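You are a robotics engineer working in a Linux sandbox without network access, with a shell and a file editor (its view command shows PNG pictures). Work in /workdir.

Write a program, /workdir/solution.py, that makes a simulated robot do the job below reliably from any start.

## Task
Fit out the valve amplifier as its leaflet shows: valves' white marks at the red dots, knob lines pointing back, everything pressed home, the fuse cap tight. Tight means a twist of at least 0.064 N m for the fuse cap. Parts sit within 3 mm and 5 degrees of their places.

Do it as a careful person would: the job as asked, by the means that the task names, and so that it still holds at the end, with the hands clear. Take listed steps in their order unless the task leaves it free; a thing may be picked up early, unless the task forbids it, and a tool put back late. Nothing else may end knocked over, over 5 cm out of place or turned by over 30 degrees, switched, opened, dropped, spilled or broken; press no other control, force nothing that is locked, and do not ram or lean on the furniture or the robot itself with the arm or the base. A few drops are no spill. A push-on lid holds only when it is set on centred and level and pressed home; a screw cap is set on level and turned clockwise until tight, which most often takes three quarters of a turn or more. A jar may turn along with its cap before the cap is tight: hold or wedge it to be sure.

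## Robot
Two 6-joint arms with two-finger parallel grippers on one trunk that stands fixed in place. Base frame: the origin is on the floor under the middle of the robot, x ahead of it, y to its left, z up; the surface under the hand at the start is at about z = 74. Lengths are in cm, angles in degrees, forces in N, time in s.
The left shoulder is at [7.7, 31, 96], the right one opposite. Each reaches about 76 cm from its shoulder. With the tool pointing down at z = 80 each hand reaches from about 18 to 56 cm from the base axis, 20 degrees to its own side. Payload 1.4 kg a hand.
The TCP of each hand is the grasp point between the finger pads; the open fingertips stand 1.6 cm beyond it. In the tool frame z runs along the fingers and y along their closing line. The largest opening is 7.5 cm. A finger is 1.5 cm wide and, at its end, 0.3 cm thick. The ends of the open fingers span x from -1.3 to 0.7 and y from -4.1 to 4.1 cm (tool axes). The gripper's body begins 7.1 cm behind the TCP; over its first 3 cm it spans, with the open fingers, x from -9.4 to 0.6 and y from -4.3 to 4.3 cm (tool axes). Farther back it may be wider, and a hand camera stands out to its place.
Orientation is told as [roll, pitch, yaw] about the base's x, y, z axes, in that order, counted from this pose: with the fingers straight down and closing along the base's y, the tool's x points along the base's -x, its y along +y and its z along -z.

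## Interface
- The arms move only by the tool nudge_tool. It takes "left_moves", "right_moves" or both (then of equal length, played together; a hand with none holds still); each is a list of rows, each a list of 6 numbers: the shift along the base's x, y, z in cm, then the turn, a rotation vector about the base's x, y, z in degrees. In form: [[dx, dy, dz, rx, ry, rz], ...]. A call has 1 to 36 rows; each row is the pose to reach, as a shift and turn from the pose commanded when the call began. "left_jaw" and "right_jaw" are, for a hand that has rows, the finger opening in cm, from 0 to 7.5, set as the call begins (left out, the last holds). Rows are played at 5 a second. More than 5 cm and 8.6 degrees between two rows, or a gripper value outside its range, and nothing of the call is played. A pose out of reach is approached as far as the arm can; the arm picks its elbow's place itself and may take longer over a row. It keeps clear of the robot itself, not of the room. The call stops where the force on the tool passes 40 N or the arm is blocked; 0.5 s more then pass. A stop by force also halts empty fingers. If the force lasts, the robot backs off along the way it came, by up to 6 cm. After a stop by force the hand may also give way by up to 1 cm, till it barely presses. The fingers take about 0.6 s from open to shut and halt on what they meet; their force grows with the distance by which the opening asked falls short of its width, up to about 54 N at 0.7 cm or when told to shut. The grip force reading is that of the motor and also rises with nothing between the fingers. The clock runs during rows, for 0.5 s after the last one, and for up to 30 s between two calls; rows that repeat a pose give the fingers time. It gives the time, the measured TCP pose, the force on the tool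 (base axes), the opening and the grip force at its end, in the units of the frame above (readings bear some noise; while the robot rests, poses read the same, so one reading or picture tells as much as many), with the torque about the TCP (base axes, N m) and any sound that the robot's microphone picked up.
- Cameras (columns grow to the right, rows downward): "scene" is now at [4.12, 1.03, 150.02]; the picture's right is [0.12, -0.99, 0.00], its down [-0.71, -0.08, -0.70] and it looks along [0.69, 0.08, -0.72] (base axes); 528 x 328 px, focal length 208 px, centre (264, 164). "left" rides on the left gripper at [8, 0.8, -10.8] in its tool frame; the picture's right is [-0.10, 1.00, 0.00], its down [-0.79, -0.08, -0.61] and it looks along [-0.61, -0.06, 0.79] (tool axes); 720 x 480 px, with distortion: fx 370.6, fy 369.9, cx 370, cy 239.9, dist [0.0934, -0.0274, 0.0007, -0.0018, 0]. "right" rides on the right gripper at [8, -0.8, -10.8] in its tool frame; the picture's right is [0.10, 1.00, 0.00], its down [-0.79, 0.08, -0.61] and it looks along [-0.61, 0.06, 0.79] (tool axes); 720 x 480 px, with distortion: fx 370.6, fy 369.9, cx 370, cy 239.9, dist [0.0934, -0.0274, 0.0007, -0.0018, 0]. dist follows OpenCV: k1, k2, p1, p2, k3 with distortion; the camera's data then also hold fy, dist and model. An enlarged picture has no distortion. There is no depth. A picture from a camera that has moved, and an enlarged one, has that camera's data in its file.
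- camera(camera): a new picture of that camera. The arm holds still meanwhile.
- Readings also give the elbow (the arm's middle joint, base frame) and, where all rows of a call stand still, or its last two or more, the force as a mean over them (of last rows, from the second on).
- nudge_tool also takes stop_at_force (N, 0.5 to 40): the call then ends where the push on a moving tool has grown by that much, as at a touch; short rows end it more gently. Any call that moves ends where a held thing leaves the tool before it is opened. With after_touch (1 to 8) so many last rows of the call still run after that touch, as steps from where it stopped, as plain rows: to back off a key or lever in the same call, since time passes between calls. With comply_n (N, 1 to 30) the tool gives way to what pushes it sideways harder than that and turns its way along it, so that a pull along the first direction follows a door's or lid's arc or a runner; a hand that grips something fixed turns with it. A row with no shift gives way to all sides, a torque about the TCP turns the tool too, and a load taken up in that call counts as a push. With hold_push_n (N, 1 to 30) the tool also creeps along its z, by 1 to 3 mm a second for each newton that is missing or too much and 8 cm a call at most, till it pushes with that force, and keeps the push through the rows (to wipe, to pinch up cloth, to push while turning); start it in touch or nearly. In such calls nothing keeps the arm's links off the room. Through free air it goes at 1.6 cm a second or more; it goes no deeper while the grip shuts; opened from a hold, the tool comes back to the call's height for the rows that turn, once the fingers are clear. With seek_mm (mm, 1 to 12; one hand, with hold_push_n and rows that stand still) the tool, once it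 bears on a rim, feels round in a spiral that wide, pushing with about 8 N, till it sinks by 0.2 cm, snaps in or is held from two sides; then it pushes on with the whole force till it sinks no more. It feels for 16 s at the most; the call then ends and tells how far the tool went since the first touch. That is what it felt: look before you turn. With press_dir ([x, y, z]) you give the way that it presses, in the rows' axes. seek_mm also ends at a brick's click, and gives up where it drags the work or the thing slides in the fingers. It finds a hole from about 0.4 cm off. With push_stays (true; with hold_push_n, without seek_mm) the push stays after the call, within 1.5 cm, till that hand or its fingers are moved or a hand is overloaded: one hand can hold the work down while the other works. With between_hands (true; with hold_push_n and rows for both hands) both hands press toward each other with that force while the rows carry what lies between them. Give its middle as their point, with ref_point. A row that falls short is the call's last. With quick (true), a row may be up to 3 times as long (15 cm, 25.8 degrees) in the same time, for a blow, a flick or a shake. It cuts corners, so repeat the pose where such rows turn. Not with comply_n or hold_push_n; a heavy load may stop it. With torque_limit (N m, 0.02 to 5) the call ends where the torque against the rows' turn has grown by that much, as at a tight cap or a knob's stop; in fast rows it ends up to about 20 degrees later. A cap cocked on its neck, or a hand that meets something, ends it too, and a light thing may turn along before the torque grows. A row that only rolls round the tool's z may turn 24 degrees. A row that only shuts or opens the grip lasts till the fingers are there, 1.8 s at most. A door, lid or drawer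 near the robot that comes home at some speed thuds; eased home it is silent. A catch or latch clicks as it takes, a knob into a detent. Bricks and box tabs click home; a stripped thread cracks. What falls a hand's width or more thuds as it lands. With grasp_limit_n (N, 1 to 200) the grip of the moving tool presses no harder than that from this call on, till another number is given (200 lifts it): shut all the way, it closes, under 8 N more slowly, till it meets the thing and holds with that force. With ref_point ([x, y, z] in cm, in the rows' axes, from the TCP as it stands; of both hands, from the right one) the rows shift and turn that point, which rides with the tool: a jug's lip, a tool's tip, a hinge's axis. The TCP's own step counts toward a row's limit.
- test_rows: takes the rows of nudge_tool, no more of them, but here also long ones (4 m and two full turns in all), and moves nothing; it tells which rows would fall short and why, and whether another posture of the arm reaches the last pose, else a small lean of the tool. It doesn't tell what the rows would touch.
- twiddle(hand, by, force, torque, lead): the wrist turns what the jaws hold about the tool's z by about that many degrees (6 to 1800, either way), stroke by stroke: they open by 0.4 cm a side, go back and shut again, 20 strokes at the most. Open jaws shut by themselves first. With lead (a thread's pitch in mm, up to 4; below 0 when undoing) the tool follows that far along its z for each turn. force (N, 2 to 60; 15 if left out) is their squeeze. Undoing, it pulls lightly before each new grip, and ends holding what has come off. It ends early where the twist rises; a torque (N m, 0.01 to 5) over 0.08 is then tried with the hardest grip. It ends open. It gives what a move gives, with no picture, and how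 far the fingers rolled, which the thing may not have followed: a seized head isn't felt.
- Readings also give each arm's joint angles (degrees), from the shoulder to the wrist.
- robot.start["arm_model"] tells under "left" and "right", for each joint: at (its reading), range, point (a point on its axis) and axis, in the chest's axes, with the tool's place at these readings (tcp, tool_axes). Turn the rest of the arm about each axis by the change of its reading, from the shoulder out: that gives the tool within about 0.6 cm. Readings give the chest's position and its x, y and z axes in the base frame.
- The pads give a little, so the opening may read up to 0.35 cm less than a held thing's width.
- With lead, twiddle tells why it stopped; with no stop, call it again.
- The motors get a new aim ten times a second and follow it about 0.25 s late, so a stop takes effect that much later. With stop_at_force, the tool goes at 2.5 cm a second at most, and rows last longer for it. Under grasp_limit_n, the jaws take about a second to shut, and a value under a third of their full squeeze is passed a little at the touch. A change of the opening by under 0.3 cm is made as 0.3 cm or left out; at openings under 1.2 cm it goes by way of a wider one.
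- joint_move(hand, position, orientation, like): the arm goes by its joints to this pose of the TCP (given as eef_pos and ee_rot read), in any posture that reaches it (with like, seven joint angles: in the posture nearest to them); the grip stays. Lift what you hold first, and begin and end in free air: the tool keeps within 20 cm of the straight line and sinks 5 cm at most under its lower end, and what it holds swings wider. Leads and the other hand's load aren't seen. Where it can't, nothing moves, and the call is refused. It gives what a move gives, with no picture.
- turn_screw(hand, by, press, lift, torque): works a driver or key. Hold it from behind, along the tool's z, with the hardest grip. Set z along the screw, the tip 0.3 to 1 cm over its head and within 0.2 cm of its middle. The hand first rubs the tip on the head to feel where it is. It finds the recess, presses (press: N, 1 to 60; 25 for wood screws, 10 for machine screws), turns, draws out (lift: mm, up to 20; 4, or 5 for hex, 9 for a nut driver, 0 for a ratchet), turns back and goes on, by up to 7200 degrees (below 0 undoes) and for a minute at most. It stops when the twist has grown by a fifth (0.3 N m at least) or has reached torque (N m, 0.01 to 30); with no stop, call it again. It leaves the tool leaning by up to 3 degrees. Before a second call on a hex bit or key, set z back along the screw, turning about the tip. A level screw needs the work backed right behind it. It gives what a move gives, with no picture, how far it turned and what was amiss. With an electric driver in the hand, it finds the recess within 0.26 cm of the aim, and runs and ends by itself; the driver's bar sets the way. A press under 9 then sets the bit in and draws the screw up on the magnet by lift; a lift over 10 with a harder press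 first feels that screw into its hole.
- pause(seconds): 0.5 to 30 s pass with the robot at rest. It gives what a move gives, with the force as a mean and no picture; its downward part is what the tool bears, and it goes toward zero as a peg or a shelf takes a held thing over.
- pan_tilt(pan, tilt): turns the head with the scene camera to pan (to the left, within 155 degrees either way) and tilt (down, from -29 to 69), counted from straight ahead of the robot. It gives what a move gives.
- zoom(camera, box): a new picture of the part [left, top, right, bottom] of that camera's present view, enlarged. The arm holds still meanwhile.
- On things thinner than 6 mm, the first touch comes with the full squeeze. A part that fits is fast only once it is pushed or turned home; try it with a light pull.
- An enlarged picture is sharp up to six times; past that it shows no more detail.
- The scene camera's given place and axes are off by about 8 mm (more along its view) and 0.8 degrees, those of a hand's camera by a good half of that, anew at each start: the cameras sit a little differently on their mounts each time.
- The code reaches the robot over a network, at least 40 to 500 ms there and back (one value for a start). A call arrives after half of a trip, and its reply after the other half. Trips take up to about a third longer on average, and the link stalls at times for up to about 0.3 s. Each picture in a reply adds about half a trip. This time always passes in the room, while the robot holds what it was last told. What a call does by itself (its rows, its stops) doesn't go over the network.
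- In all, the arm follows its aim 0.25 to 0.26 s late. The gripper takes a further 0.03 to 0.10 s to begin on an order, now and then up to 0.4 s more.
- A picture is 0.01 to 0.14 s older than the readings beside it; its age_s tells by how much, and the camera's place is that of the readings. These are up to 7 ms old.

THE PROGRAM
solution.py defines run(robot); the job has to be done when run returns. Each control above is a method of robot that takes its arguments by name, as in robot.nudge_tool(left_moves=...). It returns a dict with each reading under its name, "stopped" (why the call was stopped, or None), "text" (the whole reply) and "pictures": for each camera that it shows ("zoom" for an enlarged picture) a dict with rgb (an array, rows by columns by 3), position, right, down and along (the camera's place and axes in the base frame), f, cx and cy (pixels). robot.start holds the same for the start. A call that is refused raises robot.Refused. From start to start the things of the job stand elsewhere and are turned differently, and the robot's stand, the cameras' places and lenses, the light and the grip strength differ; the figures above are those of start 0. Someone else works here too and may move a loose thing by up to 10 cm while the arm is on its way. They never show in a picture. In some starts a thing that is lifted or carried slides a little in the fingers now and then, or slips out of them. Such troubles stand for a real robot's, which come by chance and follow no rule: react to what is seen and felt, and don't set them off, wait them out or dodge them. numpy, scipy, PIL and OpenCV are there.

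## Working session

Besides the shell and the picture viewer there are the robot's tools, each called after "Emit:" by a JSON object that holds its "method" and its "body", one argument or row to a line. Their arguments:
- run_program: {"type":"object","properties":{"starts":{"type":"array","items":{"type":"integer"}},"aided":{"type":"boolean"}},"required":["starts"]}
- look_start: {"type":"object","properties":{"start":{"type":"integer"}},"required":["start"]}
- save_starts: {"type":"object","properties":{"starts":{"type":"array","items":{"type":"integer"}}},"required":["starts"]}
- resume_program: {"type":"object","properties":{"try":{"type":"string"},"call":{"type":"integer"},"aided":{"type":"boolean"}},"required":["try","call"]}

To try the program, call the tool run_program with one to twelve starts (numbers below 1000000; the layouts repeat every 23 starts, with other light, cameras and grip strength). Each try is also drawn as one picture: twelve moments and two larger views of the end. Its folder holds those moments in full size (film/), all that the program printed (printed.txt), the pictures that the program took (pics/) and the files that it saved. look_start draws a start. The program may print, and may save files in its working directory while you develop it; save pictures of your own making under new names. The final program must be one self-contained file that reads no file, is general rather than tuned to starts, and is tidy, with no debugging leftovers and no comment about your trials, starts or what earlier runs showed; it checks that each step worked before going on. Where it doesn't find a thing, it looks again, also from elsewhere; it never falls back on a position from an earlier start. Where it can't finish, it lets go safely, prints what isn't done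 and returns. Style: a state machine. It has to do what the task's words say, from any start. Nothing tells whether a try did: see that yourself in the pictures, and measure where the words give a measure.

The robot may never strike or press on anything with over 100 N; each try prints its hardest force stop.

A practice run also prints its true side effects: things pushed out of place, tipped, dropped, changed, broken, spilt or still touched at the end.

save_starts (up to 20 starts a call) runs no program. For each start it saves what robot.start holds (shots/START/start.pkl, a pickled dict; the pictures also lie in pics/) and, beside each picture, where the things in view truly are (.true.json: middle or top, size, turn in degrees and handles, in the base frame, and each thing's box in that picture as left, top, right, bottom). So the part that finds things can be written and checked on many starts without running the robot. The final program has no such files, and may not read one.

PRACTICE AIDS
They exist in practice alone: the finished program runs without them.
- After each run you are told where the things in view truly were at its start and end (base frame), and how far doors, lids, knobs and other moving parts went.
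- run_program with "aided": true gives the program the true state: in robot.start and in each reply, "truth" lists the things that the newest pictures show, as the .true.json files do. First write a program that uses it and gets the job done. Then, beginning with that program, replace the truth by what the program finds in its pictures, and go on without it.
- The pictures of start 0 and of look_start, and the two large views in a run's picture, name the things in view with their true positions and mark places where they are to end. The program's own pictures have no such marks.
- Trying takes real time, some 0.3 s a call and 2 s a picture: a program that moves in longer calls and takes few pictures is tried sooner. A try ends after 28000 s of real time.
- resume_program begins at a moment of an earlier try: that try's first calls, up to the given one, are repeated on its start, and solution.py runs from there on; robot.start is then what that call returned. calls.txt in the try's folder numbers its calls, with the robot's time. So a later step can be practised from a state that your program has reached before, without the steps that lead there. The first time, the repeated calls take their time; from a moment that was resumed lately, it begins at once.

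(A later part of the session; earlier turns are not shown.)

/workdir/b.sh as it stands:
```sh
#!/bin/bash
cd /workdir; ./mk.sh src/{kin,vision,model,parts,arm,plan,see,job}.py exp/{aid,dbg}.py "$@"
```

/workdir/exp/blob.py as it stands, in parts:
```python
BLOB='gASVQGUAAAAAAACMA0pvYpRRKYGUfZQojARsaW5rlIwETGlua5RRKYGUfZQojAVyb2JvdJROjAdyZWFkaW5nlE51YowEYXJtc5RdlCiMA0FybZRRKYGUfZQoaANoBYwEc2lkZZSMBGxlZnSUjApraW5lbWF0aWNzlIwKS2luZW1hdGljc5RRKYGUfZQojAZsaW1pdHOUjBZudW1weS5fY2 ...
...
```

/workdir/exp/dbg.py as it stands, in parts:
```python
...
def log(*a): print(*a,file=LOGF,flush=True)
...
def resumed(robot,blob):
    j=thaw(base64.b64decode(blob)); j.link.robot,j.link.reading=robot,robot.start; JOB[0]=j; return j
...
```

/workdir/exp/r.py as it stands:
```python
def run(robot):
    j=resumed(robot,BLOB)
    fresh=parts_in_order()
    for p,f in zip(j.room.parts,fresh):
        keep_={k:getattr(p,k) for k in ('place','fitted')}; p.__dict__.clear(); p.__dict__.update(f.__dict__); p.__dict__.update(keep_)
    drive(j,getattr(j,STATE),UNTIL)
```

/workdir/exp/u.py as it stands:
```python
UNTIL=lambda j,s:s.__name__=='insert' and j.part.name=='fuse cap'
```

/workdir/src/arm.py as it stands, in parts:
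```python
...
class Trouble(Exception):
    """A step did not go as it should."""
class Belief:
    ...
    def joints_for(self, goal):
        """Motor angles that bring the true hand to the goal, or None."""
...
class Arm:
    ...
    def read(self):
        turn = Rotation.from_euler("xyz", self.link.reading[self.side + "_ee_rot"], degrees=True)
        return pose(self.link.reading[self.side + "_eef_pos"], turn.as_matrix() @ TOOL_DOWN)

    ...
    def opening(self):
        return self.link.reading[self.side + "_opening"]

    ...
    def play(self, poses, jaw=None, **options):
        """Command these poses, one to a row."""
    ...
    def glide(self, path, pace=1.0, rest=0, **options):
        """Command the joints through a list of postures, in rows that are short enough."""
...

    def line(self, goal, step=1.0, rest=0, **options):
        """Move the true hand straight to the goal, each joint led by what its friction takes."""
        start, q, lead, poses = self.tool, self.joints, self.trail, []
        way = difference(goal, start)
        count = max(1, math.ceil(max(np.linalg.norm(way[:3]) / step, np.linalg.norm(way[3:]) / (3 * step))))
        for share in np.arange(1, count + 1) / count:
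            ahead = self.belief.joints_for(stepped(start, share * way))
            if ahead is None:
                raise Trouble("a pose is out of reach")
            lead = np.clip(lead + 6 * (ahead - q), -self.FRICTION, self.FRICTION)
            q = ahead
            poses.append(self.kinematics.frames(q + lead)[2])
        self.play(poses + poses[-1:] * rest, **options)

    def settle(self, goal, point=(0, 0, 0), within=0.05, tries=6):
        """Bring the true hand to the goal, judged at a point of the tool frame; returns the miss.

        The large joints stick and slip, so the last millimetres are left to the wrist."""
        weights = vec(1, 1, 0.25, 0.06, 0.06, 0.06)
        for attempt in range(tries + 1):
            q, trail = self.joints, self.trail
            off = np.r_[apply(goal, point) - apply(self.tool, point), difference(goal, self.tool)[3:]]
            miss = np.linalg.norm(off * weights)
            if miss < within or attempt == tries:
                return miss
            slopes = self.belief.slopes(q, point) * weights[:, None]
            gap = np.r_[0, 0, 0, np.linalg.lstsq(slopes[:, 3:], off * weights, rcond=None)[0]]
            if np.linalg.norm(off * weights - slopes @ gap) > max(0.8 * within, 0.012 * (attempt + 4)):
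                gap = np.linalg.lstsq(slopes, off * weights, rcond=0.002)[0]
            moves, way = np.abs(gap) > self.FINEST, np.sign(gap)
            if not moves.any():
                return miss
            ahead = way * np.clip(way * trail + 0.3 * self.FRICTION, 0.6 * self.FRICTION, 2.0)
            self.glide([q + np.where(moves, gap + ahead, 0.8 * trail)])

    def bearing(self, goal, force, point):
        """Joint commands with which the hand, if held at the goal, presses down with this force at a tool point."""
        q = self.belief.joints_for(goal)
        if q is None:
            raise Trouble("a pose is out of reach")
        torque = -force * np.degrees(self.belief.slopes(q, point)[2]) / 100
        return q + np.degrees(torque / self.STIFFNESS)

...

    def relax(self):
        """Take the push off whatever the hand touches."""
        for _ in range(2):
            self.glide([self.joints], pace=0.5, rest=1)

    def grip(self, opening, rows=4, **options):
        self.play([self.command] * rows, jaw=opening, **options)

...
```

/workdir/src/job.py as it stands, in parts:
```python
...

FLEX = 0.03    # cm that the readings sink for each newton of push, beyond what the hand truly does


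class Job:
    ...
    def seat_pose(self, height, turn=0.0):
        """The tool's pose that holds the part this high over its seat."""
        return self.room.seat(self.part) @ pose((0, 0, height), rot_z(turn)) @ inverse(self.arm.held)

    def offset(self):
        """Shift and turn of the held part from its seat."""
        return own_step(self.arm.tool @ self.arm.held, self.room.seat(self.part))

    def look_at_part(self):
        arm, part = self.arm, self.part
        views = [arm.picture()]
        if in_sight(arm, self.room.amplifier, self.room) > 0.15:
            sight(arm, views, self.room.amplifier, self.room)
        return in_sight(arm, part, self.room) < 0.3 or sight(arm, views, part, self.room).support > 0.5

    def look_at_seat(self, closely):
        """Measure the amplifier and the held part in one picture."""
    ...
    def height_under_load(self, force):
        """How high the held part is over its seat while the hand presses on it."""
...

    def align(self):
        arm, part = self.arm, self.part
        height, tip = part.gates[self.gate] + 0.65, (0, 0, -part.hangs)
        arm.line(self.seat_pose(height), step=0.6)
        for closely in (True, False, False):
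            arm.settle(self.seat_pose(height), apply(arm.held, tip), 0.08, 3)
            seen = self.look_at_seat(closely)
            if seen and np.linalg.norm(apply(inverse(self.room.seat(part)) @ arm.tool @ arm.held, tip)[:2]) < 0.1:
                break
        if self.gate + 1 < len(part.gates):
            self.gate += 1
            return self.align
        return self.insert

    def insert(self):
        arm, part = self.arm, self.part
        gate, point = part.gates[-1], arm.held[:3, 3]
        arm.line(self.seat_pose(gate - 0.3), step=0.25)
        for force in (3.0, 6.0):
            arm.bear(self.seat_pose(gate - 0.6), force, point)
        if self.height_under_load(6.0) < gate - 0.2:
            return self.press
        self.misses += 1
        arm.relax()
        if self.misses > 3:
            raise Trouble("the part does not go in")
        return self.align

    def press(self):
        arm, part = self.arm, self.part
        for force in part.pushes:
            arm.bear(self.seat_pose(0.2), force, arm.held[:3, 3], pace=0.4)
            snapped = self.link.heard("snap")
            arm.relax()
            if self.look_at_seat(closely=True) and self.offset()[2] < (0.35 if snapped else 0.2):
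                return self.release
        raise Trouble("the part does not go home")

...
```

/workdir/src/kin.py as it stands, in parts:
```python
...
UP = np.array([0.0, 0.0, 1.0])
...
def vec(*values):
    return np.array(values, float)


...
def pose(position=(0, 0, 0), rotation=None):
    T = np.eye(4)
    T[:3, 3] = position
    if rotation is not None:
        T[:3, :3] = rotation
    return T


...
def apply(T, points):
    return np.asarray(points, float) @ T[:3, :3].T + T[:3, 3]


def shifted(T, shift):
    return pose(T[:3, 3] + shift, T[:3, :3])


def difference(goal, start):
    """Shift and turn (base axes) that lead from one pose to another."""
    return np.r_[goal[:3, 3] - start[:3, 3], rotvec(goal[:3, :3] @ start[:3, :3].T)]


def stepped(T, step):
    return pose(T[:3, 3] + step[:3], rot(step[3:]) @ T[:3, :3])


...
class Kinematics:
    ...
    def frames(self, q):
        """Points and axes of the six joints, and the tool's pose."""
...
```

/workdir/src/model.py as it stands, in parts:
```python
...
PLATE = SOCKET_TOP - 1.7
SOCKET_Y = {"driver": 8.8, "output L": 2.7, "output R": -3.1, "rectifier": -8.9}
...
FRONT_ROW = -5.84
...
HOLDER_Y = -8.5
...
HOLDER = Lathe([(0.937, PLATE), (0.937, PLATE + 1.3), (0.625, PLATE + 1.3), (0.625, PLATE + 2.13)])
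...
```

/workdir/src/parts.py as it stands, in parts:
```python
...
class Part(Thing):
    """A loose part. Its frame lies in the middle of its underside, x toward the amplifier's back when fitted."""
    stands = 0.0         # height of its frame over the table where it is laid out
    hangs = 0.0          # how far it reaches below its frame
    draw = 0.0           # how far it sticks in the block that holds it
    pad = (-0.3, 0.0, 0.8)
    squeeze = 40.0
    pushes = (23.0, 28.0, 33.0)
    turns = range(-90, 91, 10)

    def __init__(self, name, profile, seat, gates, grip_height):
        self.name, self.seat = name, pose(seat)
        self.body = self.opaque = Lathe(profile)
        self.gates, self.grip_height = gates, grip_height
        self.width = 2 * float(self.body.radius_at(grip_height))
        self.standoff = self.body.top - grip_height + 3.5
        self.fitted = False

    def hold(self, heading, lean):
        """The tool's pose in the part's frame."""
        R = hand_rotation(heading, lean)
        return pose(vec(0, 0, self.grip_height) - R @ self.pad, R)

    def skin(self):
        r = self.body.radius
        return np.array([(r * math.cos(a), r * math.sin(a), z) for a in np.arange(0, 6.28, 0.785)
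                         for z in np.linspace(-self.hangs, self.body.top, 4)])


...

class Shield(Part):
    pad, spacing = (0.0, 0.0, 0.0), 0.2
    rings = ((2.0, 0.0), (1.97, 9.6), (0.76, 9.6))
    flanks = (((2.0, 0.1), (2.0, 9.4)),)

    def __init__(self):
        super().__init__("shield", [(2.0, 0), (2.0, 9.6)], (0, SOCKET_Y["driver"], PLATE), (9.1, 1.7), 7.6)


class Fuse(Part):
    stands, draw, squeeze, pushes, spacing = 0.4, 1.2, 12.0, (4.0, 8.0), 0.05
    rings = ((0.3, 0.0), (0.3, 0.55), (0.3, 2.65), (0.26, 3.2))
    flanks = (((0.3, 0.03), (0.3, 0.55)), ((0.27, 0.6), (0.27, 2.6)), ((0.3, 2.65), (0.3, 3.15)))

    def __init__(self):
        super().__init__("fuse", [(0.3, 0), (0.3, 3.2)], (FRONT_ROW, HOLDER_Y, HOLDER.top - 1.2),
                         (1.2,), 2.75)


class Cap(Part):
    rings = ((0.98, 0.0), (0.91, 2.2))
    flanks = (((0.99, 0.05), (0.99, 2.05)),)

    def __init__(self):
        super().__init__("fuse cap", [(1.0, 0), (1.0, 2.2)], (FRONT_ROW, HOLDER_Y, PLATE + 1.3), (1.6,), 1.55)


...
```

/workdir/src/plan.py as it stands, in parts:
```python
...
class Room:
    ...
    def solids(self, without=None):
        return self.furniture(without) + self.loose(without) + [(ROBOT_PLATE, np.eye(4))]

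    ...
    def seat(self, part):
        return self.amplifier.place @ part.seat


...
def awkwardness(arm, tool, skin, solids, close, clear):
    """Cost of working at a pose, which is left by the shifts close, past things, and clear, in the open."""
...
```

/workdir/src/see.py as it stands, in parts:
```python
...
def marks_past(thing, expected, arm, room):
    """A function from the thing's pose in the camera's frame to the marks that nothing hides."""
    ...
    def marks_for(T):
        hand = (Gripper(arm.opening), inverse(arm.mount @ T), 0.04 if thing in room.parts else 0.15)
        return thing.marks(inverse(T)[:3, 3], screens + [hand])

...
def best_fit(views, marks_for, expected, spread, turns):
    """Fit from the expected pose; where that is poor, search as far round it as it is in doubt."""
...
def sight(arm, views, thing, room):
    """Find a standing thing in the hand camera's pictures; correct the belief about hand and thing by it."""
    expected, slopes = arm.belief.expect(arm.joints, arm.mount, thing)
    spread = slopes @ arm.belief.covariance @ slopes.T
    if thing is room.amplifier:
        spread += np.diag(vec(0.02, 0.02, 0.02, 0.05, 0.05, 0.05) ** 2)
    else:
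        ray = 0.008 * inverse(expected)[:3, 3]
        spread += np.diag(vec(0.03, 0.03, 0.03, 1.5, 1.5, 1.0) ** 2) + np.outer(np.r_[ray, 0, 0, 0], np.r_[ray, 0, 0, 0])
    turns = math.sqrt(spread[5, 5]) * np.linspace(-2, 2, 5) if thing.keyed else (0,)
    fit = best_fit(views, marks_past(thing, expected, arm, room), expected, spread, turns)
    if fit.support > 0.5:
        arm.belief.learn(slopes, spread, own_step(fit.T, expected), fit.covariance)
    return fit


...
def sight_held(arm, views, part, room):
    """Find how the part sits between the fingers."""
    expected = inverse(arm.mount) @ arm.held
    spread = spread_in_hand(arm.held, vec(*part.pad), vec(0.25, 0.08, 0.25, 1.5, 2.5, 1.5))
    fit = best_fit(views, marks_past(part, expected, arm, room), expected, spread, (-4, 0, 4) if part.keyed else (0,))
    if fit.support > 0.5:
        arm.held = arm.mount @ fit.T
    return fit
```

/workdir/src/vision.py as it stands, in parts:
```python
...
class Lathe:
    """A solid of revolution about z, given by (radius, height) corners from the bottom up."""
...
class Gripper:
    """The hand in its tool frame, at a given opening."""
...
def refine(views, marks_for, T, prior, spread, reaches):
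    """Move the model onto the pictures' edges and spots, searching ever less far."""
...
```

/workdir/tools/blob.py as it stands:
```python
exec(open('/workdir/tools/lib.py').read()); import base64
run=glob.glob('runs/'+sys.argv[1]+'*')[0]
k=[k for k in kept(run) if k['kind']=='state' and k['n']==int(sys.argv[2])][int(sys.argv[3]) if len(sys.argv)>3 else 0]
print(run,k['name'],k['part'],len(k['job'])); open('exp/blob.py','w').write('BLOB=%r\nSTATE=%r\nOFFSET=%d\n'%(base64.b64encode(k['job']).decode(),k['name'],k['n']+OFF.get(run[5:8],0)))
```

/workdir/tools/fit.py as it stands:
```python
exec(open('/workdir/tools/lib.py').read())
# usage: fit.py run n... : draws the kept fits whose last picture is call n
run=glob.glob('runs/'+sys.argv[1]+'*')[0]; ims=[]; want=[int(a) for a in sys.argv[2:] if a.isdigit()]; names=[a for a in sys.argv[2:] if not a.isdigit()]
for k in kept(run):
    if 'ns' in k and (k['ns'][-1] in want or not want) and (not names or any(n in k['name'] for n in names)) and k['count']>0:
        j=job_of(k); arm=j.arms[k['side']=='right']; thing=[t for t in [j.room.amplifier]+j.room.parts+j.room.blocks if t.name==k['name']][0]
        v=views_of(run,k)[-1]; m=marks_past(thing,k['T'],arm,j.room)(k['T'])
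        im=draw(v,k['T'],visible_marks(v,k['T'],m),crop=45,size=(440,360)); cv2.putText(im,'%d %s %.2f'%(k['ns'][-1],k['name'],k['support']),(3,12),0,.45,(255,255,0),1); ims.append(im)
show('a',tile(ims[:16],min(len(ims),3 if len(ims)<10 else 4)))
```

View /workdir/view/a.png

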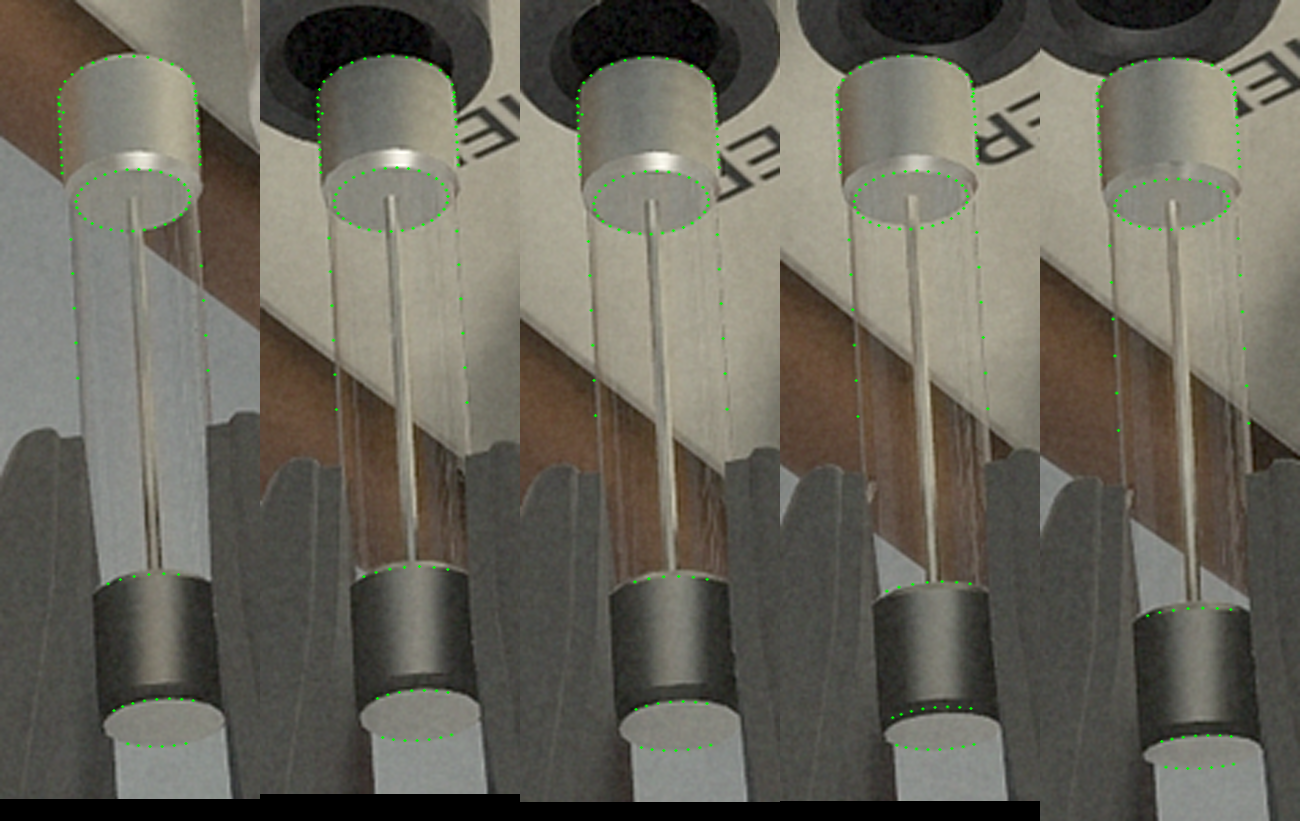

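```bash
cd /workdir
python3 - <<'E'
s=open('src/arm.py').read()
s=s.replace('''    def settle(self, goal, point=(0, 0, 0), within=0.05, tries=6):
        """Bring the true hand to the goal, judged at a point of the tool frame; returns the miss.

        The large joints stick and slip, so the last millimetres are left to the wrist."""
        weights = vec(1, 1, 0.25, 0.06, 0.06, 0.06)
        for attempt in range(tries + 1):
            q, trail = self.joints, self.trail
            off = np.r_[apply(goal, point) - apply(self.tool, point), difference(goal, self.tool)[3:]]
            miss = np.linalg.norm(off * weights)
            if miss < within or attempt == tries:
                return miss
            slopes = self.belief.slopes(q, point) * weights[:, None]
            gap = np.r_[0, 0, 0, np.linalg.lstsq(slopes[:, 3:], off * weights, rcond=None)[0]]
            if np.linalg.norm(off * weights - slopes @ gap) > max(0.8 * within, 0.012 * (attempt + 4)):
                gap = np.linalg.lstsq(slopes, off * weights, rcond=0.002)[0]
            moves, way = np.abs(gap) > self.FINEST, np.sign(gap)
            if not moves.any():
                return miss
            ahead = way * np.clip(way * trail + 0.3 * self.FRICTION, 0.6 * self.FRICTION, 2.0)
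            self.glide([q + np.where(moves, gap + ahead, 0.8 * trail)])
''','''    def settle(self, goal, point, within, tries=5, upward=UP):
        """Bring a point of the tool to where the goal has it. A miss along upward counts for little.

        The large joints stick and slip, so the last millimetres are left to the wrist."""
        weights = np.diag(vec(1, 1, 0.2, 0.04, 0.04, 0.04))
        weights[:2, 2] = -upward[:2]
        for _ in range(tries):
            q, trail = self.joints, self.trail
            off = weights @ np.r_[apply(goal, point) - apply(self.tool, point), difference(goal, self.tool)[3:]]
            if np.linalg.norm(off) < within:
                return
            slopes = weights @ self.belief.slopes(q, point)
            for joints in ([3, 4, 5], [1, 3, 4, 5], [0, 1, 3, 4, 5], range(6)):
                gap = np.zeros(6)
                gap[joints] = np.linalg.lstsq(slopes[:, joints], off, rcond=0.002)[0]
                if np.linalg.norm(off - slopes @ gap) < 0.8 * within:
                    break
            moves, way = np.abs(gap) > self.FINEST, np.sign(gap)
            if not moves.any():
                return
            ahead = way * np.clip(way * trail + 0.3 * self.FRICTION, 0.6 * self.FRICTION, 2.0)
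            self.glide([q + np.where(moves, gap + ahead, 0.8 * trail)])

    def arc(self, point):
        """How a point of the tool moves for each cm that the shoulder alone lifts it."""
        slope = self.belief.slopes(self.joints, point)[:3, 1]
        return slope / slope[2]

    def sink(self, point, depth):
        """Lower a point of the tool by the shoulder alone; the other joints stick, so it cannot stray."""
        q, trail = self.joints, self.trail
        last = self.FRICTION[1] - depth / self.belief.slopes(q, point)[2, 1]
        leads = np.linspace(max(trail[1], 0.5 * self.FRICTION[1]), last, 3 + int(4 * depth))
        self.play([self.kinematics.frames(q + np.r_[0.8 * trail[0], lead, 0.8 * trail[2:]])[2] for lead in leads])
''')
open('src/arm.py','w').write(s)
s=open('src/job.py').read()
a=s.index('    def align(self):'); b=s.index('    def press(self):')
s=s[:a]+'''    def align(self):
        """Hover where the shoulder alone would lower the part into its next opening."""
        arm, part = self.arm, self.part
        gate, arc = part.gates[self.gate], arm.arc(self.tip())
        arm.line(shifted(self.seat_pose(gate), (HOVER + 0.3) * arc), step=0.6)
        for look in range(5):
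            arm.settle(shifted(self.seat_pose(gate), HOVER * arc), self.tip(), 0.07, 3, arc)
            if self.look_at_seat(closely=look == 0):
                miss = apply(arm.tool, self.tip()) - apply(self.seat_pose(gate), self.tip())
                if np.linalg.norm(miss - miss[2] * arc) < part.leeway:
                    break
        return self.insert

    def insert(self):
        arm, part = self.arm, self.part
        gate = part.gates[self.gate]
        for depth in (0.5, 1.2):
            arm.sink(self.tip(), self.offset()[2] - gate + depth)
            if self.offset()[2] < gate - 0.4:
                break
        if self.height_under_load(3.0) < gate - 0.2:
            self.gate += 1
            return self.align if self.gate < len(part.gates) else self.press
        self.misses += 1
        if self.misses > 3:
            raise Trouble("the part does not go in")
        arm.sink(self.tip(), -1.0)
        return self.align

'''+s[b:]
s=s.replace('''    def look_at_part(self):''','''    def tip(self):
        """The lowest point of the held part, in the tool's frame."""
        return apply(self.arm.held, (0, 0, -self.part.hangs))

    def look_at_part(self):''')
s=s.replace('''beyond what the hand truly does
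''','''beyond what the hand truly does
HOVER = 0.5    # cm between a held part and the opening that it is aimed at
''')
s=s.replace('''        arm, part = self.arm, self.part
        for force in part.pushes:''','''        arm, part = self.arm, self.part
        arm.line(self.seat_pose(-0.2), step=0.25)
        for force in part.pushes:''')
open('src/job.py','w').write(s)
s=open('src/arm.py').read()
s=s.replace('''        last = self.FRICTION[1] - depth / self.belief.slopes(q, point)[2, 1]
        leads = np.linspace(max(trail[1], 0.5 * self.FRICTION[1]), last, 3 + int(4 * depth))
''','''        last = math.copysign(self.FRICTION[1], depth) - depth / self.belief.slopes(q, point)[2, 1]
        leads = np.linspace(trail[1], last, 4 + int(4 * abs(depth)))[1:]
''')
open('src/arm.py','w').write(s)
s=open('src/parts.py').read()
a=s.index('class Shield'); b=s.index('class Cap')
s=s[:a]+'''class Shield(Part):
    pad, spacing = (0.0, 0.0, 0.0), 0.2
    rings = ((2.05, 0.0), (2.0, 9.6), (0.78, 9.6))
    flanks = (((2.05, 0.1), (2.05, 9.4)),)

    def __init__(self):
        super().__init__("shield", [(2.05, 0), (2.05, 9.6)], (0, SOCKET_Y["driver"], PLATE), (9.1, 1.7), 7.6)


class Fuse(Part):
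    stands, draw, squeeze, pushes, spacing = 0.4, 1.2, 25.0, (3.0, 8.0), 0.05
    rings = ((0.3175, 0.055), (0.263, 0.61), (0.3175, 2.645), (0.263, 3.2))
    flanks = (((0.3175, 0.08), (0.3175, 0.52)), ((0.292, 0.7), (0.292, 2.5)), ((0.3175, 2.68), (0.3175, 3.12)))

    def __init__(self):
        super().__init__("fuse", [(0.3175, 0), (0.3175, 3.2)], (FRONT_ROW, HOLDER_Y, HOLDER.top - 1.2), (1.2,), 2.75)
        self.opaque = Lathe([(0.26, 0), (0.3175, 0.055), (0.3175, 0.55), (0.26, 0.61), (0, 0.61), (0, 2.59), (0.26, 2.59),
                             (0.3175, 2.645), (0.3175, 3.145), (0.26, 3.2)])


'''+s[b:]
s=s.replace("    squeeze = 40.0\n","    squeeze = 40.0\n    leeway = 0.08        # how far off it may be aimed at its opening\n")
open('src/parts.py','w').write(s)
s=open('src/see.py').read()
s=s.replace("0.04 if thing in room.parts else 0.15","0.07 if thing in room.parts else 0.15")
s=s.replace('''    if fit.support > 0.5:
        arm.held = arm.mount @ fit.T
''','''    if fit.support > 0.5:
        arm.held = arm.mount @ refine(views, marks_for, fit.T, expected, spread, (0.04, 0.025, 0.025)).T
''').replace('''    fit = best_fit(views, marks_past(part, expected, arm, room), expected, spread, (-4, 0, 4) if part.keyed else (0,))''','''    marks_for = marks_past(part, expected, arm, room)
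    fit = best_fit(views, marks_for, expected, spread, (-4, 0, 4) if part.keyed else (0,))''')
open('src/see.py','w').write(s)
E
grep -n "approach fuse\|reach fuse\|grasp fuse" runs/021_start0/log.txt; python3 tools/blob.py 021 126 && ./b.sh exp/blob.py exp/u.py exp/r.py; tail -c 30 exp/blob.py
```

```text
149:[124] approach fuse t=383 cpu=24 
152:[126] reach fuse t=388 cpu=27 ('left', 30, -15, -30, 1.5)
160:[133] grasp fuse t=397 cpu=28 
runs/021_start0 reach fuse 25240
g=='
STATE='reach'
OFFSET=239
```

Emit:
{"method": "resume_program", "body": {
  "try": "021_start0",
  "call": 239,
  "aided": true
}}

```text
start 0: the program ran to its end; ended at 473 s after 55 calls; force stops 0; side effects: amp fuse cap is still touched; picture: runs/022_start0/film.png
truly, at the start (base frame, cm): small driver valve middle [44.7, -25.1, 79.0], turned -37.0 degrees; black output valve middle [43.7, -18.0, 79.9], turned -52.0 degrees; black output valve middle [51.8, -24.2, 79.9], turned -122.0 degrees; red rectifier valve middle [50.8, -17.0, 79.6], turned -102.0 degrees; valve shield middle [62.6, 26.3, 78.8], turned -112.0 degrees; fuse cap middle [41.5, 24.3, 75.1], turned -111.0 degrees; large knob middle [36.9, 15.9, 74.9], turned -51.0 degrees; small knob middle [57.2, -35.2, 74.9], turned -96.0 degrees; black key middle [48.2, 34.0, 75.3], turned -89.0 degrees; white high c key middle [50.7, 44.4, 74.8], turned -91.0 degrees; white d key middle [50.7, 49.8, 74.8], turned -92.0 degrees; white f key middle [50.7, 39.0, 74.8], turned -91.0 degrees; white a key middle [50.7, 55.2, 74.8], turned -92.0 degrees; black key middle [60.0, 34.0, 75.3], turned -88.0 degrees; fuse block middle [54.7, 24.8, 74.8], turned -90.0 degrees; valve block middle [47.8, -21.1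, 75.0], turned -82.0 degrees
truly, at the end (base frame, cm): glass fuse middle [48.0, -6.5, 80.8], turned -106.0 degrees; black output valve middle [53.8, -1.1, 84.9], turned -90.0 degrees; black output valve middle [53.8, 4.7, 84.9], turned -90.0 degrees; red rectifier valve middle [53.8, -6.9, 84.6], turned -90.0 degrees; fuse cap middle [48.1, -6.5, 83.4], turned -120.0 degrees; large knob middle [36.9, 15.9, 74.9], turned -51.0 degrees; small knob middle [57.2, -35.2, 74.9], turned -96.0 degrees; valve amplifier middle [54.0, 2.0, 79.7], turned -90.0 degrees; valve block middle [47.5, -21.2, 75.0], turned -83.0 degrees; amplifier leaflet middle [82.8, 3.6, 87.3], turned -77.0 degrees
```

```bash
cd /workdir && cut -c1-190 runs/022_start0/log.txt | sed -n '/lift fuse t/,$p'; python3 tools/fit.py 022 fuse
```

```text
[248] lift fuse t=402 cpu=1 
   #249 nudge8 t=404 off=[ 6.63 30.94 -3.8  -0.01  0.13 15.05] tr=[ 0.13 -0.86 -0.8   0.73 -0.04  0.09] Fz=-1 Mz=0.01 o=0.5/27.1 T(54.5, 24.9, 77.9)/1/1 
   #250 nudge4 t=406 off=[ 6.73 30.9  -0.94  0.04  0.14 14.95] tr=[ 0.17 -0.96 -0.43  0.44 -0.12  0.05] Fz=-1 Mz=-0.01 o=0.5/27.6 T(54.6, 24.9, 80.8)/1/1 
[250] carry fuse t=406 cpu=1 
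   #251 nudge17 t=412 off=[-0.04  0.05  4.78 -0.51 -0.06 -0.26] tr=[ 0.17  0.87 -0.37 -0.09  0.5   0.2 ] Fz=-0 Mz=-0.04 o=0.5/27.7 T(47.9, -6.1, 86.1)/-14/1 
  #252 sight amplifier 0.87/124 dtool=[-0.07  0.27 -0.35  0.84  0.12  0.03]  off=[-0.11  0.36  4.42  0.33  0.06 -0.23] 0.7s
  #253 held fuse 0.89/115 dtool=[0. 0. 0. 0. 0. 0.] dheld=[-0.01 -0.   -0.   -0.03 -0.14 -0.  ] off=[-0.12  0.36  4.42  0.3  -0.08 -0.23] 0.2s
[253] align fuse t=412 cpu=4 
   #254 nudge5 t=416 off=[-0.06  0.    1.79  0.44  0.38 -0.29] tr=[ 0.15  0.62  0.29 -0.66  0.21  0.5 ] Fz=0 Mz=0.06 o=0.5/28.0 T(48.0, -6.4, 83.5)/-14/0 
   #255 nudge1 t=417 off=[ 0.28 -0.26  1.82 -0.25 -0.37  0.11] tr=[ 0.13  0.52 -0.1   0.16  0.29  0.5 ] Fz=1 Mz=-0.07 o=0.5/27.9 T(48.3, -6.7, 83.5)/-14/1 
   #256 nudge1 t=418 off=[ 0.   -0.07  1.75  0.14  0.22  0.21] tr=[ 0.08  0.45 -0.04  0.03  0.28  0.23] Fz=1 Mz=-0.02 o=0.5/28.5 T(48.1, -6.5, 83.4)/-14/1 
   #257 nudge1 t=419 off=[ 0.19 -0.04  1.86  0.42 -0.31  0.42] tr=[-0.01  0.31  0.21 -0.29 -0.18 -0.36] Fz=0 Mz=0.01 o=0.5/27.7 T(48.2, -6.5, 83.5)/-14/1 
  #258 sight amplifier 0.88/137 dtool=[ 0.    0.05 -0.11 -0.02 -0.05  0.25]  off=[ 0.19  0.01  1.75  0.4  -0.35  0.67] 0.1s
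  #259 held fuse 0.92/117 dtool=[0. 0. 0. 0. 0. 0.] dheld=[ 0.02 -0.01 -0.01  0.18 -0.04 -0.  ] off=[ 0.21 -0.    1.74  0.58 -0.39  0.66] 0.2s
   #260 nudge1 t=421 off=[-0.03  0.05  1.64  0.88  0.1   0.05] tr=[-0.04  0.13  0.34 -0.34 -0.4  -0.33] Fz=-1 Mz=0.03 o=0.5/27.2 T(48.0, -6.4, 83.4)/-14/1 
   #261 nudge1 t=422 off=[ 0.13 -0.12  1.72  0.32 -0.13 -0.04] tr=[ 0.06  0.2   0.09 -0.11 -0.   -0.22] Fz=-0 Mz=0.04 o=0.5/27.6 T(48.1, -6.6, 83.5)/-14/1 
  #262 sight amplifier 0.88/136 dtool=[-0.01  0.01  0.01  0.01 -0.01 -0.01]  off=[ 0.12 -0.11  1.73  0.33 -0.15 -0.05] 0.1s
[262] insert fuse t=422 cpu=5 
   #263 nudge7 t=425 off=[-0.03  0.04  0.62  1.06  0.68 -0.16] tr=[ 0.08  0.55  0.35 -0.12  0.07 -0.06] Fz=-0 Mz=0.02 o=0.5/27.7 T(48.0, -6.5, 82.4)/-14/1 
  #264 height 0.64 read 0.62 at 3.0 N T(48.0, -6.5, 82.4)/-14/1
[264] press fuse t=425 cpu=5 
   #265 nudge4 t=428 off=[ 0.07  0.09 -0.12  0.09  0.2   0.02] tr=[-0.05 -0.95  0.79 -0.84 -0.18  0.33] Fz=-1 Mz=0.01 o=0.5/28.0 T(48.0, -6.5, 81.6)/-15/1 
   #266 nudge4 t=429 off=[-0.07  0.03 -0.34  0.16  0.15 -0.13] tr=[-0.02  0.77  0.22  2.22 -0.13  0.1 ] Fz=1 Mz=-0.02 o=0.5/28.0 T(48.0, -6.5, 81.4)/-15/1 
   #267 nudge3 t=431 off=[-0.07 -0.07 -0.31 -0.01 -0.11 -0.13] tr=[-0.1   0.16 -0.33  0.46 -0.09 -0.06] Fz=1 Mz=0.0 o=0.5/27.3 T(48.0, -6.5, 81.4)/-15/1 
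   #268 nudge2 t=432 off=[-0.07 -0.08 -0.31 -0.01 -0.11 -0.13] tr=[-0.01 -0.02  0.03 -0.02 -0.   -0.01] Fz=1 Mz=-0.03 o=0.5/27.5 T(48.0, -6.5, 81.4)/-15/1 
  #269 sight amplifier 0.82/125 dtool=[ 0.03  0.05 -0.02  0.07 -0.13  0.04]  off=[-0.02 -0.03 -0.33  0.06 -0.24 -0.1 ] 0.1s
  #270 held fuse 1.00/19 dtool=[0. 0. 0. 0. 0. 0.] dheld=[ 0.02 -0.01 -0.01 -0.03  0.11  0.01] off=[-0.   -0.04 -0.34  0.03 -0.14 -0.09] 0.2s
[270] release fuse t=432 cpu=5 
   #271 nudge4 t=435 off=[-0.01 -0.04 -0.34  0.03 -0.14 -0.09] tr=[-0.02  0.   -0.   -0.   -0.01 -0.01] Fz=0 Mz=-0.02 o=1.4/0.1 T(48.0, -6.5, 80.8)/-16/0 
   #272 nudge5 t=437 p=[47.3  -5.78 86.21] tr=[ 0.06 -0.82 -0.91  0.65  0.1   0.03] Fz=-2 Mz=0.03 o=1.4/0.1 T(48.0, -6.5, 80.8)/-16/0 
  #273 sight amplifier 0.86/120 dtool=[-0.09 -0.06 -0.05 -0.05  0.15 -0.14]   0.1s
  #273 sight fuse 0.77/118 dtool=[ 0.07 -0.06  0.14 -0.18 -0.18  0.01] at=[47.66 -6.23 79.75] -0 d=[-0.3   0.21 -0.04 -0.  ] T(48.0, -6.5, 80.8)/-16/0  0.4s
[273] choose fuse t=437 cpu=6 
[273] approach fuse cap t=437 cpu=6 
   #274 nudge13 t=444 p=[37.6  25.76 82.11] tr=[-0.14 -0.65  0.4  -0.14 -0.1  -0.08] Fz=-2 Mz=-0.01 o=3.42/0.1 T(41.5, 24.3, 75.1)/-21/0 
  #275 sight amplifier 0.69/189 dtool=[ 0.14 -0.    0.16  0.02 -0.3  -0.06]   1.0s
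  #275 sight fuse cap 0.90/107 dtool=[-0.01  0.01  0.03  0.01 -0.02  0.02] at=[41.51 24.38 73.99] -21 d=[ 0.01  0.08 -0.01 -0.  ] T(41.5, 24.3, 75.1)/-21/0  0.1s
[275] reach fuse cap t=444 cpu=9 ('left', 30, 0, -30, 1.3)
   #276 nudge6 t=448 p=[39.55 25.18 77.94] tr=[ 0.41  0.3  -0.31 -0.24  0.51  0.66] Fz=1 Mz=-0.03 o=3.42/0.0 T(41.5, 24.3, 75.1)/-21/0 
   #277 nudge1 t=448 p=[39.66 24.94 78.01] tr=[ 0.18  0.28 -0.26 -0.42 -0.16  0.16] Fz=-0 Mz=-0.05 o=3.42/0.0 T(41.5, 24.3, 75.1)/-21/0 
  #278 sight amplifier 0.63/171 dtool=[ 0.11  0.1   0.01  0.18 -0.09  0.15]   0.9s
  #278 sight fuse cap 0.91/106 dtool=[-0.01  0.05  0.02  0.05 -0.02  0.03] at=[41.54 24.34 73.98] -21 d=[ 0.02 -0.05 -0.01  0.02] T(41.5, 24.3, 75.1)/-21/0  0.1s
   #279 nudge3 t=452 p=[40.65 24.75 75.82] tr=[ 0.38  0.52 -0.41 -0.46  0.25  0.28] Fz=2 Mz=-0.01 o=3.42/0.0 T(41.5, 24.3, 75.1)/-21/0 
   #280 nudge1 t=453 p=[41.06 24.55 75.96] tr=[ 0.4   0.37 -0.34 -0.15  0.08  0.34] Fz=0 Mz=0.0 o=3.42/0.1 T(41.5, 24.3, 75.1)/-21/0 
   #281 nudge1 t=454 p=[40.9  24.54 75.89] tr=[ 0.24  0.29 -0.36  0.29 -0.04  0.07] Fz=0 Mz=-0.03 o=3.42/0.1 T(41.5, 24.3, 75.1)/-21/0 
  #282 sight amplifier 0.67/152 dtool=[ 0.02 -0.01  0.03 -0.03 -0.07  0.01]   0.7s
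  #282 sight fuse cap 0.96/106 dtool=[-0.    0.03  0.    0.03 -0.   -0.  ] at=[41.55 24.33 73.98] -21 d=[ 0.01 -0.01 -0.   -0.01] T(41.5, 24.3, 75.1)/-21/0  0.1s
[282] grasp fuse cap t=454 cpu=11 
   #283 nudge8 t=458 p=[40.93 24.54 75.92] tr=[ 0.22  0.27 -0.33  0.26 -0.    0.14] Fz=1 Mz=-0.05 o=1.87/31.7 T(41.5, 24.3, 75.1)/-21/0 
[283] lift fuse cap t=458 cpu=11 
   #284 nudge4 t=460 off=[-6.21 30.68 -5.31 -0.17 -0.46  9.04] tr=[ 0.21 -0.53 -0.19  0.41  0.13  0.07] Fz=-2 Mz=0.01 o=1.87/32.3 T(41.7, 24.3, 76.3)/-21/0 
   #285 nudge4 t=462 off=[-6.48 30.78 -1.5   0.02 -0.16  8.86] tr=[ 0.31 -0.58 -0.56  0.47  0.38  0.01] Fz=-2 Mz=0.03 o=1.87/32.6 T(41.4, 24.3, 80.1)/-21/0 
[285] carry fuse cap t=462 cpu=11 
   #286 nudge13 t=465 off=[ 0.05  0.11  4.99 -0.37 -0.3  -0.21] tr=[ 0.18  0.84 -0.78  0.44  0.26  0.3 ] Fz=-1 Mz=-0.03 o=1.87/31.7 T(48.0, -6.2, 86.3)/-30/0 
  #287 sight amplifier 0.88/108 dtool=[-0.04  0.18 -0.24  0.57  0.09  0.11]  off=[ 0.02  0.32  4.75  0.2  -0.21 -0.1 ] 0.7s
  #288 held fuse cap 0.99/65 dtool=[0. 0. 0. 0. 0. 0.] dheld=[ 0.02 -0.03 -0.02 -0.08  0.66 -0.  ] off=[ 0.03  0.29  4.73  0.12  0.44 -0.1 ] 0.1s
[288] align fuse cap t=465 cpu=12 
   #289 nudge4 t=469 off=[ 0.08 -0.1   2.42 -0.1   0.19 -0.22] tr=[ 0.27  0.85  0.24 -0.35  0.61  0.4 ] Fz=1 Mz=-0.03 o=1.87/32.3 T(48.2, -6.5, 84.0)/-30/1 
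   #290 nudge1 t=470 off=[0.18 0.05 1.73 0.5  0.17 0.29] tr=[ 0.2   0.64  0.18 -0.16  0.15  0.4 ] Fz=1 Mz=-0.02 o=1.87/32.4 T(48.3, -6.4, 83.3)/-30/0 
   #291 nudge1 t=471 off=[-0.07  0.08  1.75  0.48  0.77  0.19] tr=[ 0.15 -0.83  0.18 -0.18 -0.25  0.19] Fz=-0 Mz=0.02 o=1.87/32.1 T(48.0, -6.3, 83.2)/-30/0 
   #292 nudge1 t=472 off=[ 0.02 -0.04  1.92  0.12  0.53  0.08] tr=[ 0.14 -1.22  0.04 -0.21 -0.26 -0.29] Fz=-2 Mz=0.01 o=1.87/31.7 T(48.1, -6.5, 83.4)/-30/0 
  #293 sight amplifier 0.85/124 dtool=[ 0.04  0.05 -0.15  0.07 -0.05  0.15]  off=[0.06 0.02 1.77 0.19 0.48 0.24] 0.1s
  #294 held fuse cap 0.99/65 dtool=[0. 0. 0. 0. 0. 0.] dheld=[ 0.01  0.   -0.    0.08 -0.05  0.  ] off=[0.07 0.02 1.77 0.27 0.43 0.24] 0.1s
[294] insert fuse cap t=472 cpu=12 
```

View /workdir/view/a.png

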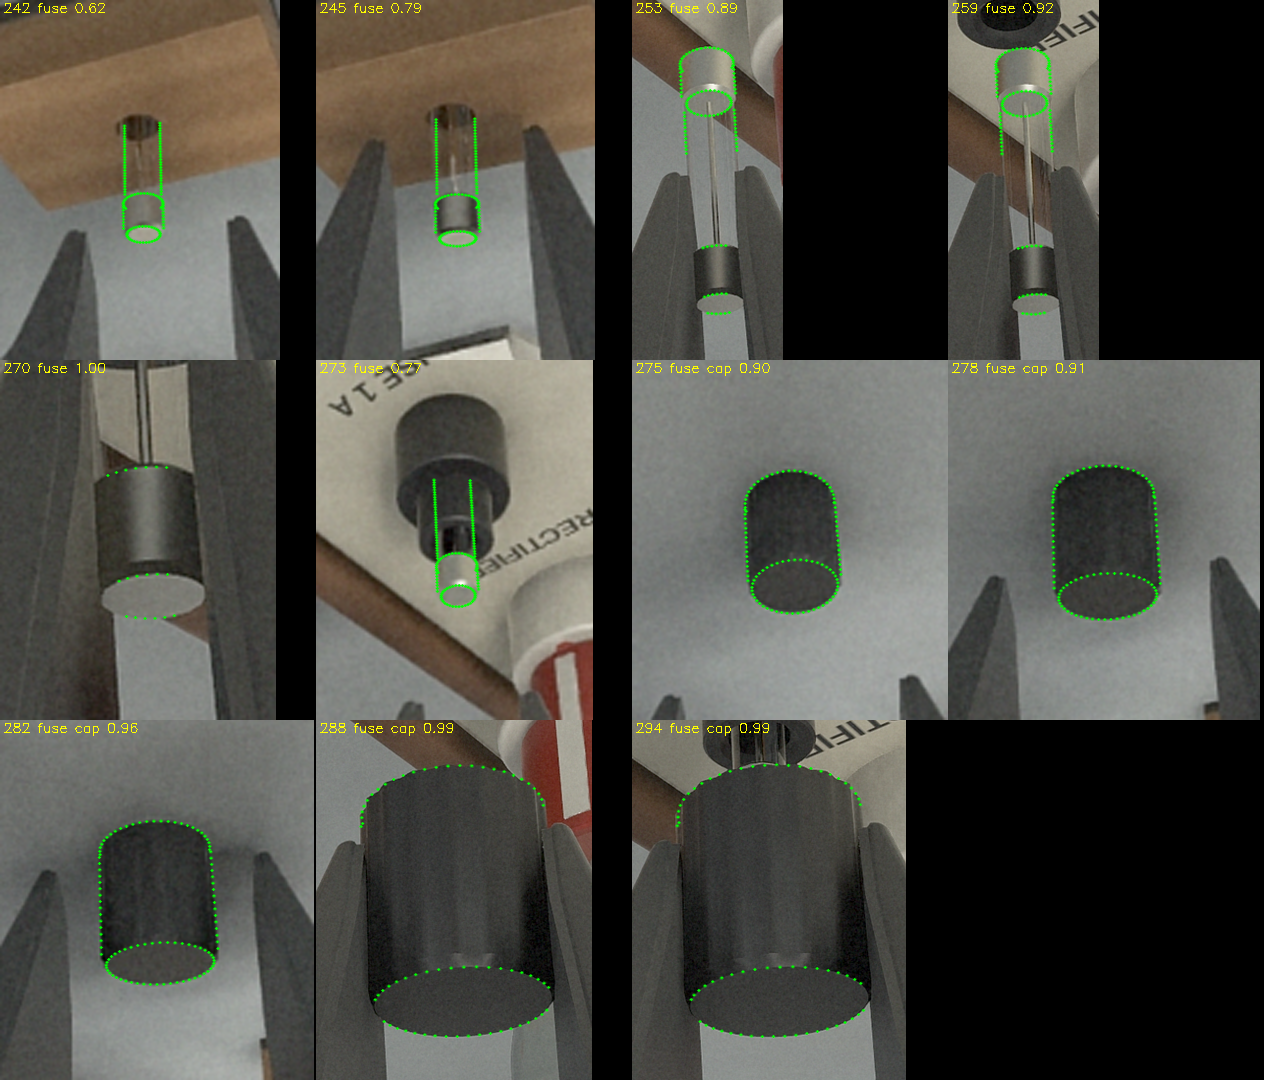

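```bash
cd /workdir && python3 - <<'E'
s=open('src/arm.py').read()
a=s.index('    def line(self'); b=s.index('    def settle(')
s=s[:a]+'''    def follow(self, path, push=0.0, point=(0, 0, 0), rest=0, **options):
        """Move the true hand through the poses, each joint led by what its friction takes; push presses it down."""
        q, lead, poses = self.joints, np.clip(self.trail, -2 * self.FRICTION, 2 * self.FRICTION), []
        for goal in path:
            ahead = self.belief.joints_for(goal)
            if ahead is None:
                raise Trouble("a pose is out of reach")
            lead = np.clip(lead + 6 * (ahead - q), -self.FRICTION, self.FRICTION)
            q = ahead
            poses.append(self.kinematics.frames(q + lead + self.wind_up(q, push, point))[2])
        self.play(poses + poses[-1:] * rest, **options)

    def line(self, goal, step=1.0, **options):
        start, way = self.tool, difference(goal, self.tool)
        count = max(1, math.ceil(max(np.linalg.norm(way[:3]) / step, np.linalg.norm(way[3:]) / (3 * step))))
        self.follow([stepped(start, way * k / count) for k in range(1, count + 1)], **options)

'''+s[b:]
a=s.index('    def bearing('); b=s.index('    def relax(')
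s=s[:a]+'''    def wind_up(self, q, force, point):
        """How far the joints' commands must lead them for a point of the tool to press down with this force."""
        return np.degrees(-force * np.degrees(self.belief.slopes(q, point)[2]) / 100 / self.STIFFNESS) if force else 0.0

    def bear(self, goal, force, point, pace=0.25):
        """Press down. A firm push counts as a blocked arm at its end, which only takes the push off again."""
        q = self.belief.joints_for(goal)
        if q is None:
            raise Trouble("a pose is out of reach")
        try:
            self.glide([q + self.wind_up(q, force, point)], pace=pace, rest=2)
        except Trouble:
            if "blocked" not in (self.link.reading["stopped"] or ""):
                raise

'''+s[b:]
open('src/arm.py','w').write(s)
s=open('src/parts.py').read()
s=s.replace("(FRONT_ROW, HOLDER_Y, HOLDER.top - 1.2), (1.2,), 2.75)","(FRONT_ROW, HOLDER_Y, PLATE), (2.13,), 2.75)")
s=s.replace("PLATE + 1.3), (1.6,), 1.55)","PLATE + 1.3), (0.83,), 1.55)")
open('src/parts.py','w').write(s)
E
cat > exp/c1.py <<'E'
def run(robot):
    j=resumed(robot,BLOB); a=j.arm; p=j.part; p.gates=(0.83,); j.room.parts[5].place=j.room.seat(j.room.parts[5])@pose((0,0,-.93))
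    j.align(); pt=j.tip()
    a.sink(pt,j.offset()[2]-.83+.5); a.sink(pt,.8); j.height_under_load(3); a.bear(j.seat_pose(.3),5,pt); h=j.height_under_load(5)
    skin=np.concatenate(Gripper(3).skin()); solids=j.room.solids(without=p)
    log([(t,round(awkwardness(a,j.seat_pose(.2,t),skin,solids,[0],[0]),1)) for t in range(-60,91,10)])
    lo,hi=-30,50; now=0
    for k in range(9):
        for s in np.array_split(np.arange(now-4,lo-1,-4.),3):
            a.follow([j.seat_pose(h-.05,t) for t in s],push=3,point=pt,rest=1); log('      M',j.link.reading['left_torque'],a.force)
        a.relax(); j.look_at_seat(True); h=j.offset()[2]
        a.grip(3.0); a.follow([j.seat_pose(h,t) for t in np.arange(lo+5,hi+1,5.)]); a.settle(j.seat_pose(h,hi),pt,.1); now=hi
        a.grip(0,rows=6,grasp_limit_n=15 if k<6 else 40)
    a.grip(3.0); a.line(shifted(a.tool,UP*4))
E
python3 tools/blob.py 022 294 && ./b.sh exp/blob.py exp/c1.py
```

```text
runs/022_start0 insert fuse cap 26287
```

Emit:
{"method": "resume_program", "body": {
  "try": "022_start0",
  "call": 294,
  "aided": true
}}

```text
start 0: the program ran to its end; ended at 720 s after 128 calls; force stops 0; side effects: none; picture: runs/023_start0/film.png
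truly, at the start (base frame, cm): small driver valve middle [44.7, -25.1, 79.0], turned -37.0 degrees; black output valve middle [43.7, -18.0, 79.9], turned -52.0 degrees; black output valve middle [51.8, -24.2, 79.9], turned -122.0 degrees; red rectifier valve middle [50.8, -17.0, 79.6], turned -102.0 degrees; valve shield middle [62.6, 26.3, 78.8], turned -112.0 degrees; fuse cap middle [41.5, 24.3, 75.1], turned -111.0 degrees; large knob middle [36.9, 15.9, 74.9], turned -51.0 degrees; small knob middle [57.2, -35.2, 74.9], turned -96.0 degrees; black key middle [48.2, 34.0, 75.3], turned -89.0 degrees; white high c key middle [50.7, 44.4, 74.8], turned -91.0 degrees; white d key middle [50.7, 49.8, 74.8], turned -92.0 degrees; white f key middle [50.7, 39.0, 74.8], turned -91.0 degrees; white a key middle [50.7, 55.2, 74.8], turned -92.0 degrees; black key middle [60.0, 34.0, 75.3], turned -88.0 degrees; fuse block middle [54.7, 24.8, 74.8], turned -90.0 degrees; valve block middle [47.8, -21.1, 75.0], turned -82.0 degrees
truly, at the end (base frame, cm): black output valve middle [53.8, -1.1, 84.9], turned -90.0 degrees; red rectifier valve middle [53.9, -6.9, 84.6], turned -90.0 degrees; valve shield middle [53.8, 10.8, 84.0], turned -116.0 degrees; fuse cap middle [48.0, -6.5, 81.6], turned -120.0 degrees; small knob middle [57.2, -35.2, 74.9], turned -96.0 degrees; valve amplifier middle [54.0, 2.0, 79.7], turned -90.0 degrees; valve block middle [47.5, -21.2, 75.0], turned -83.0 degrees; amplifier leaflet middle [82.8, 3.6, 87.3], turned -77.0 degrees; black key middle [48.2, 34.0, 75.3], turned -89.0 degrees; black key middle [60.0, 34.0, 75.3], turned -88.0 degrees
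```

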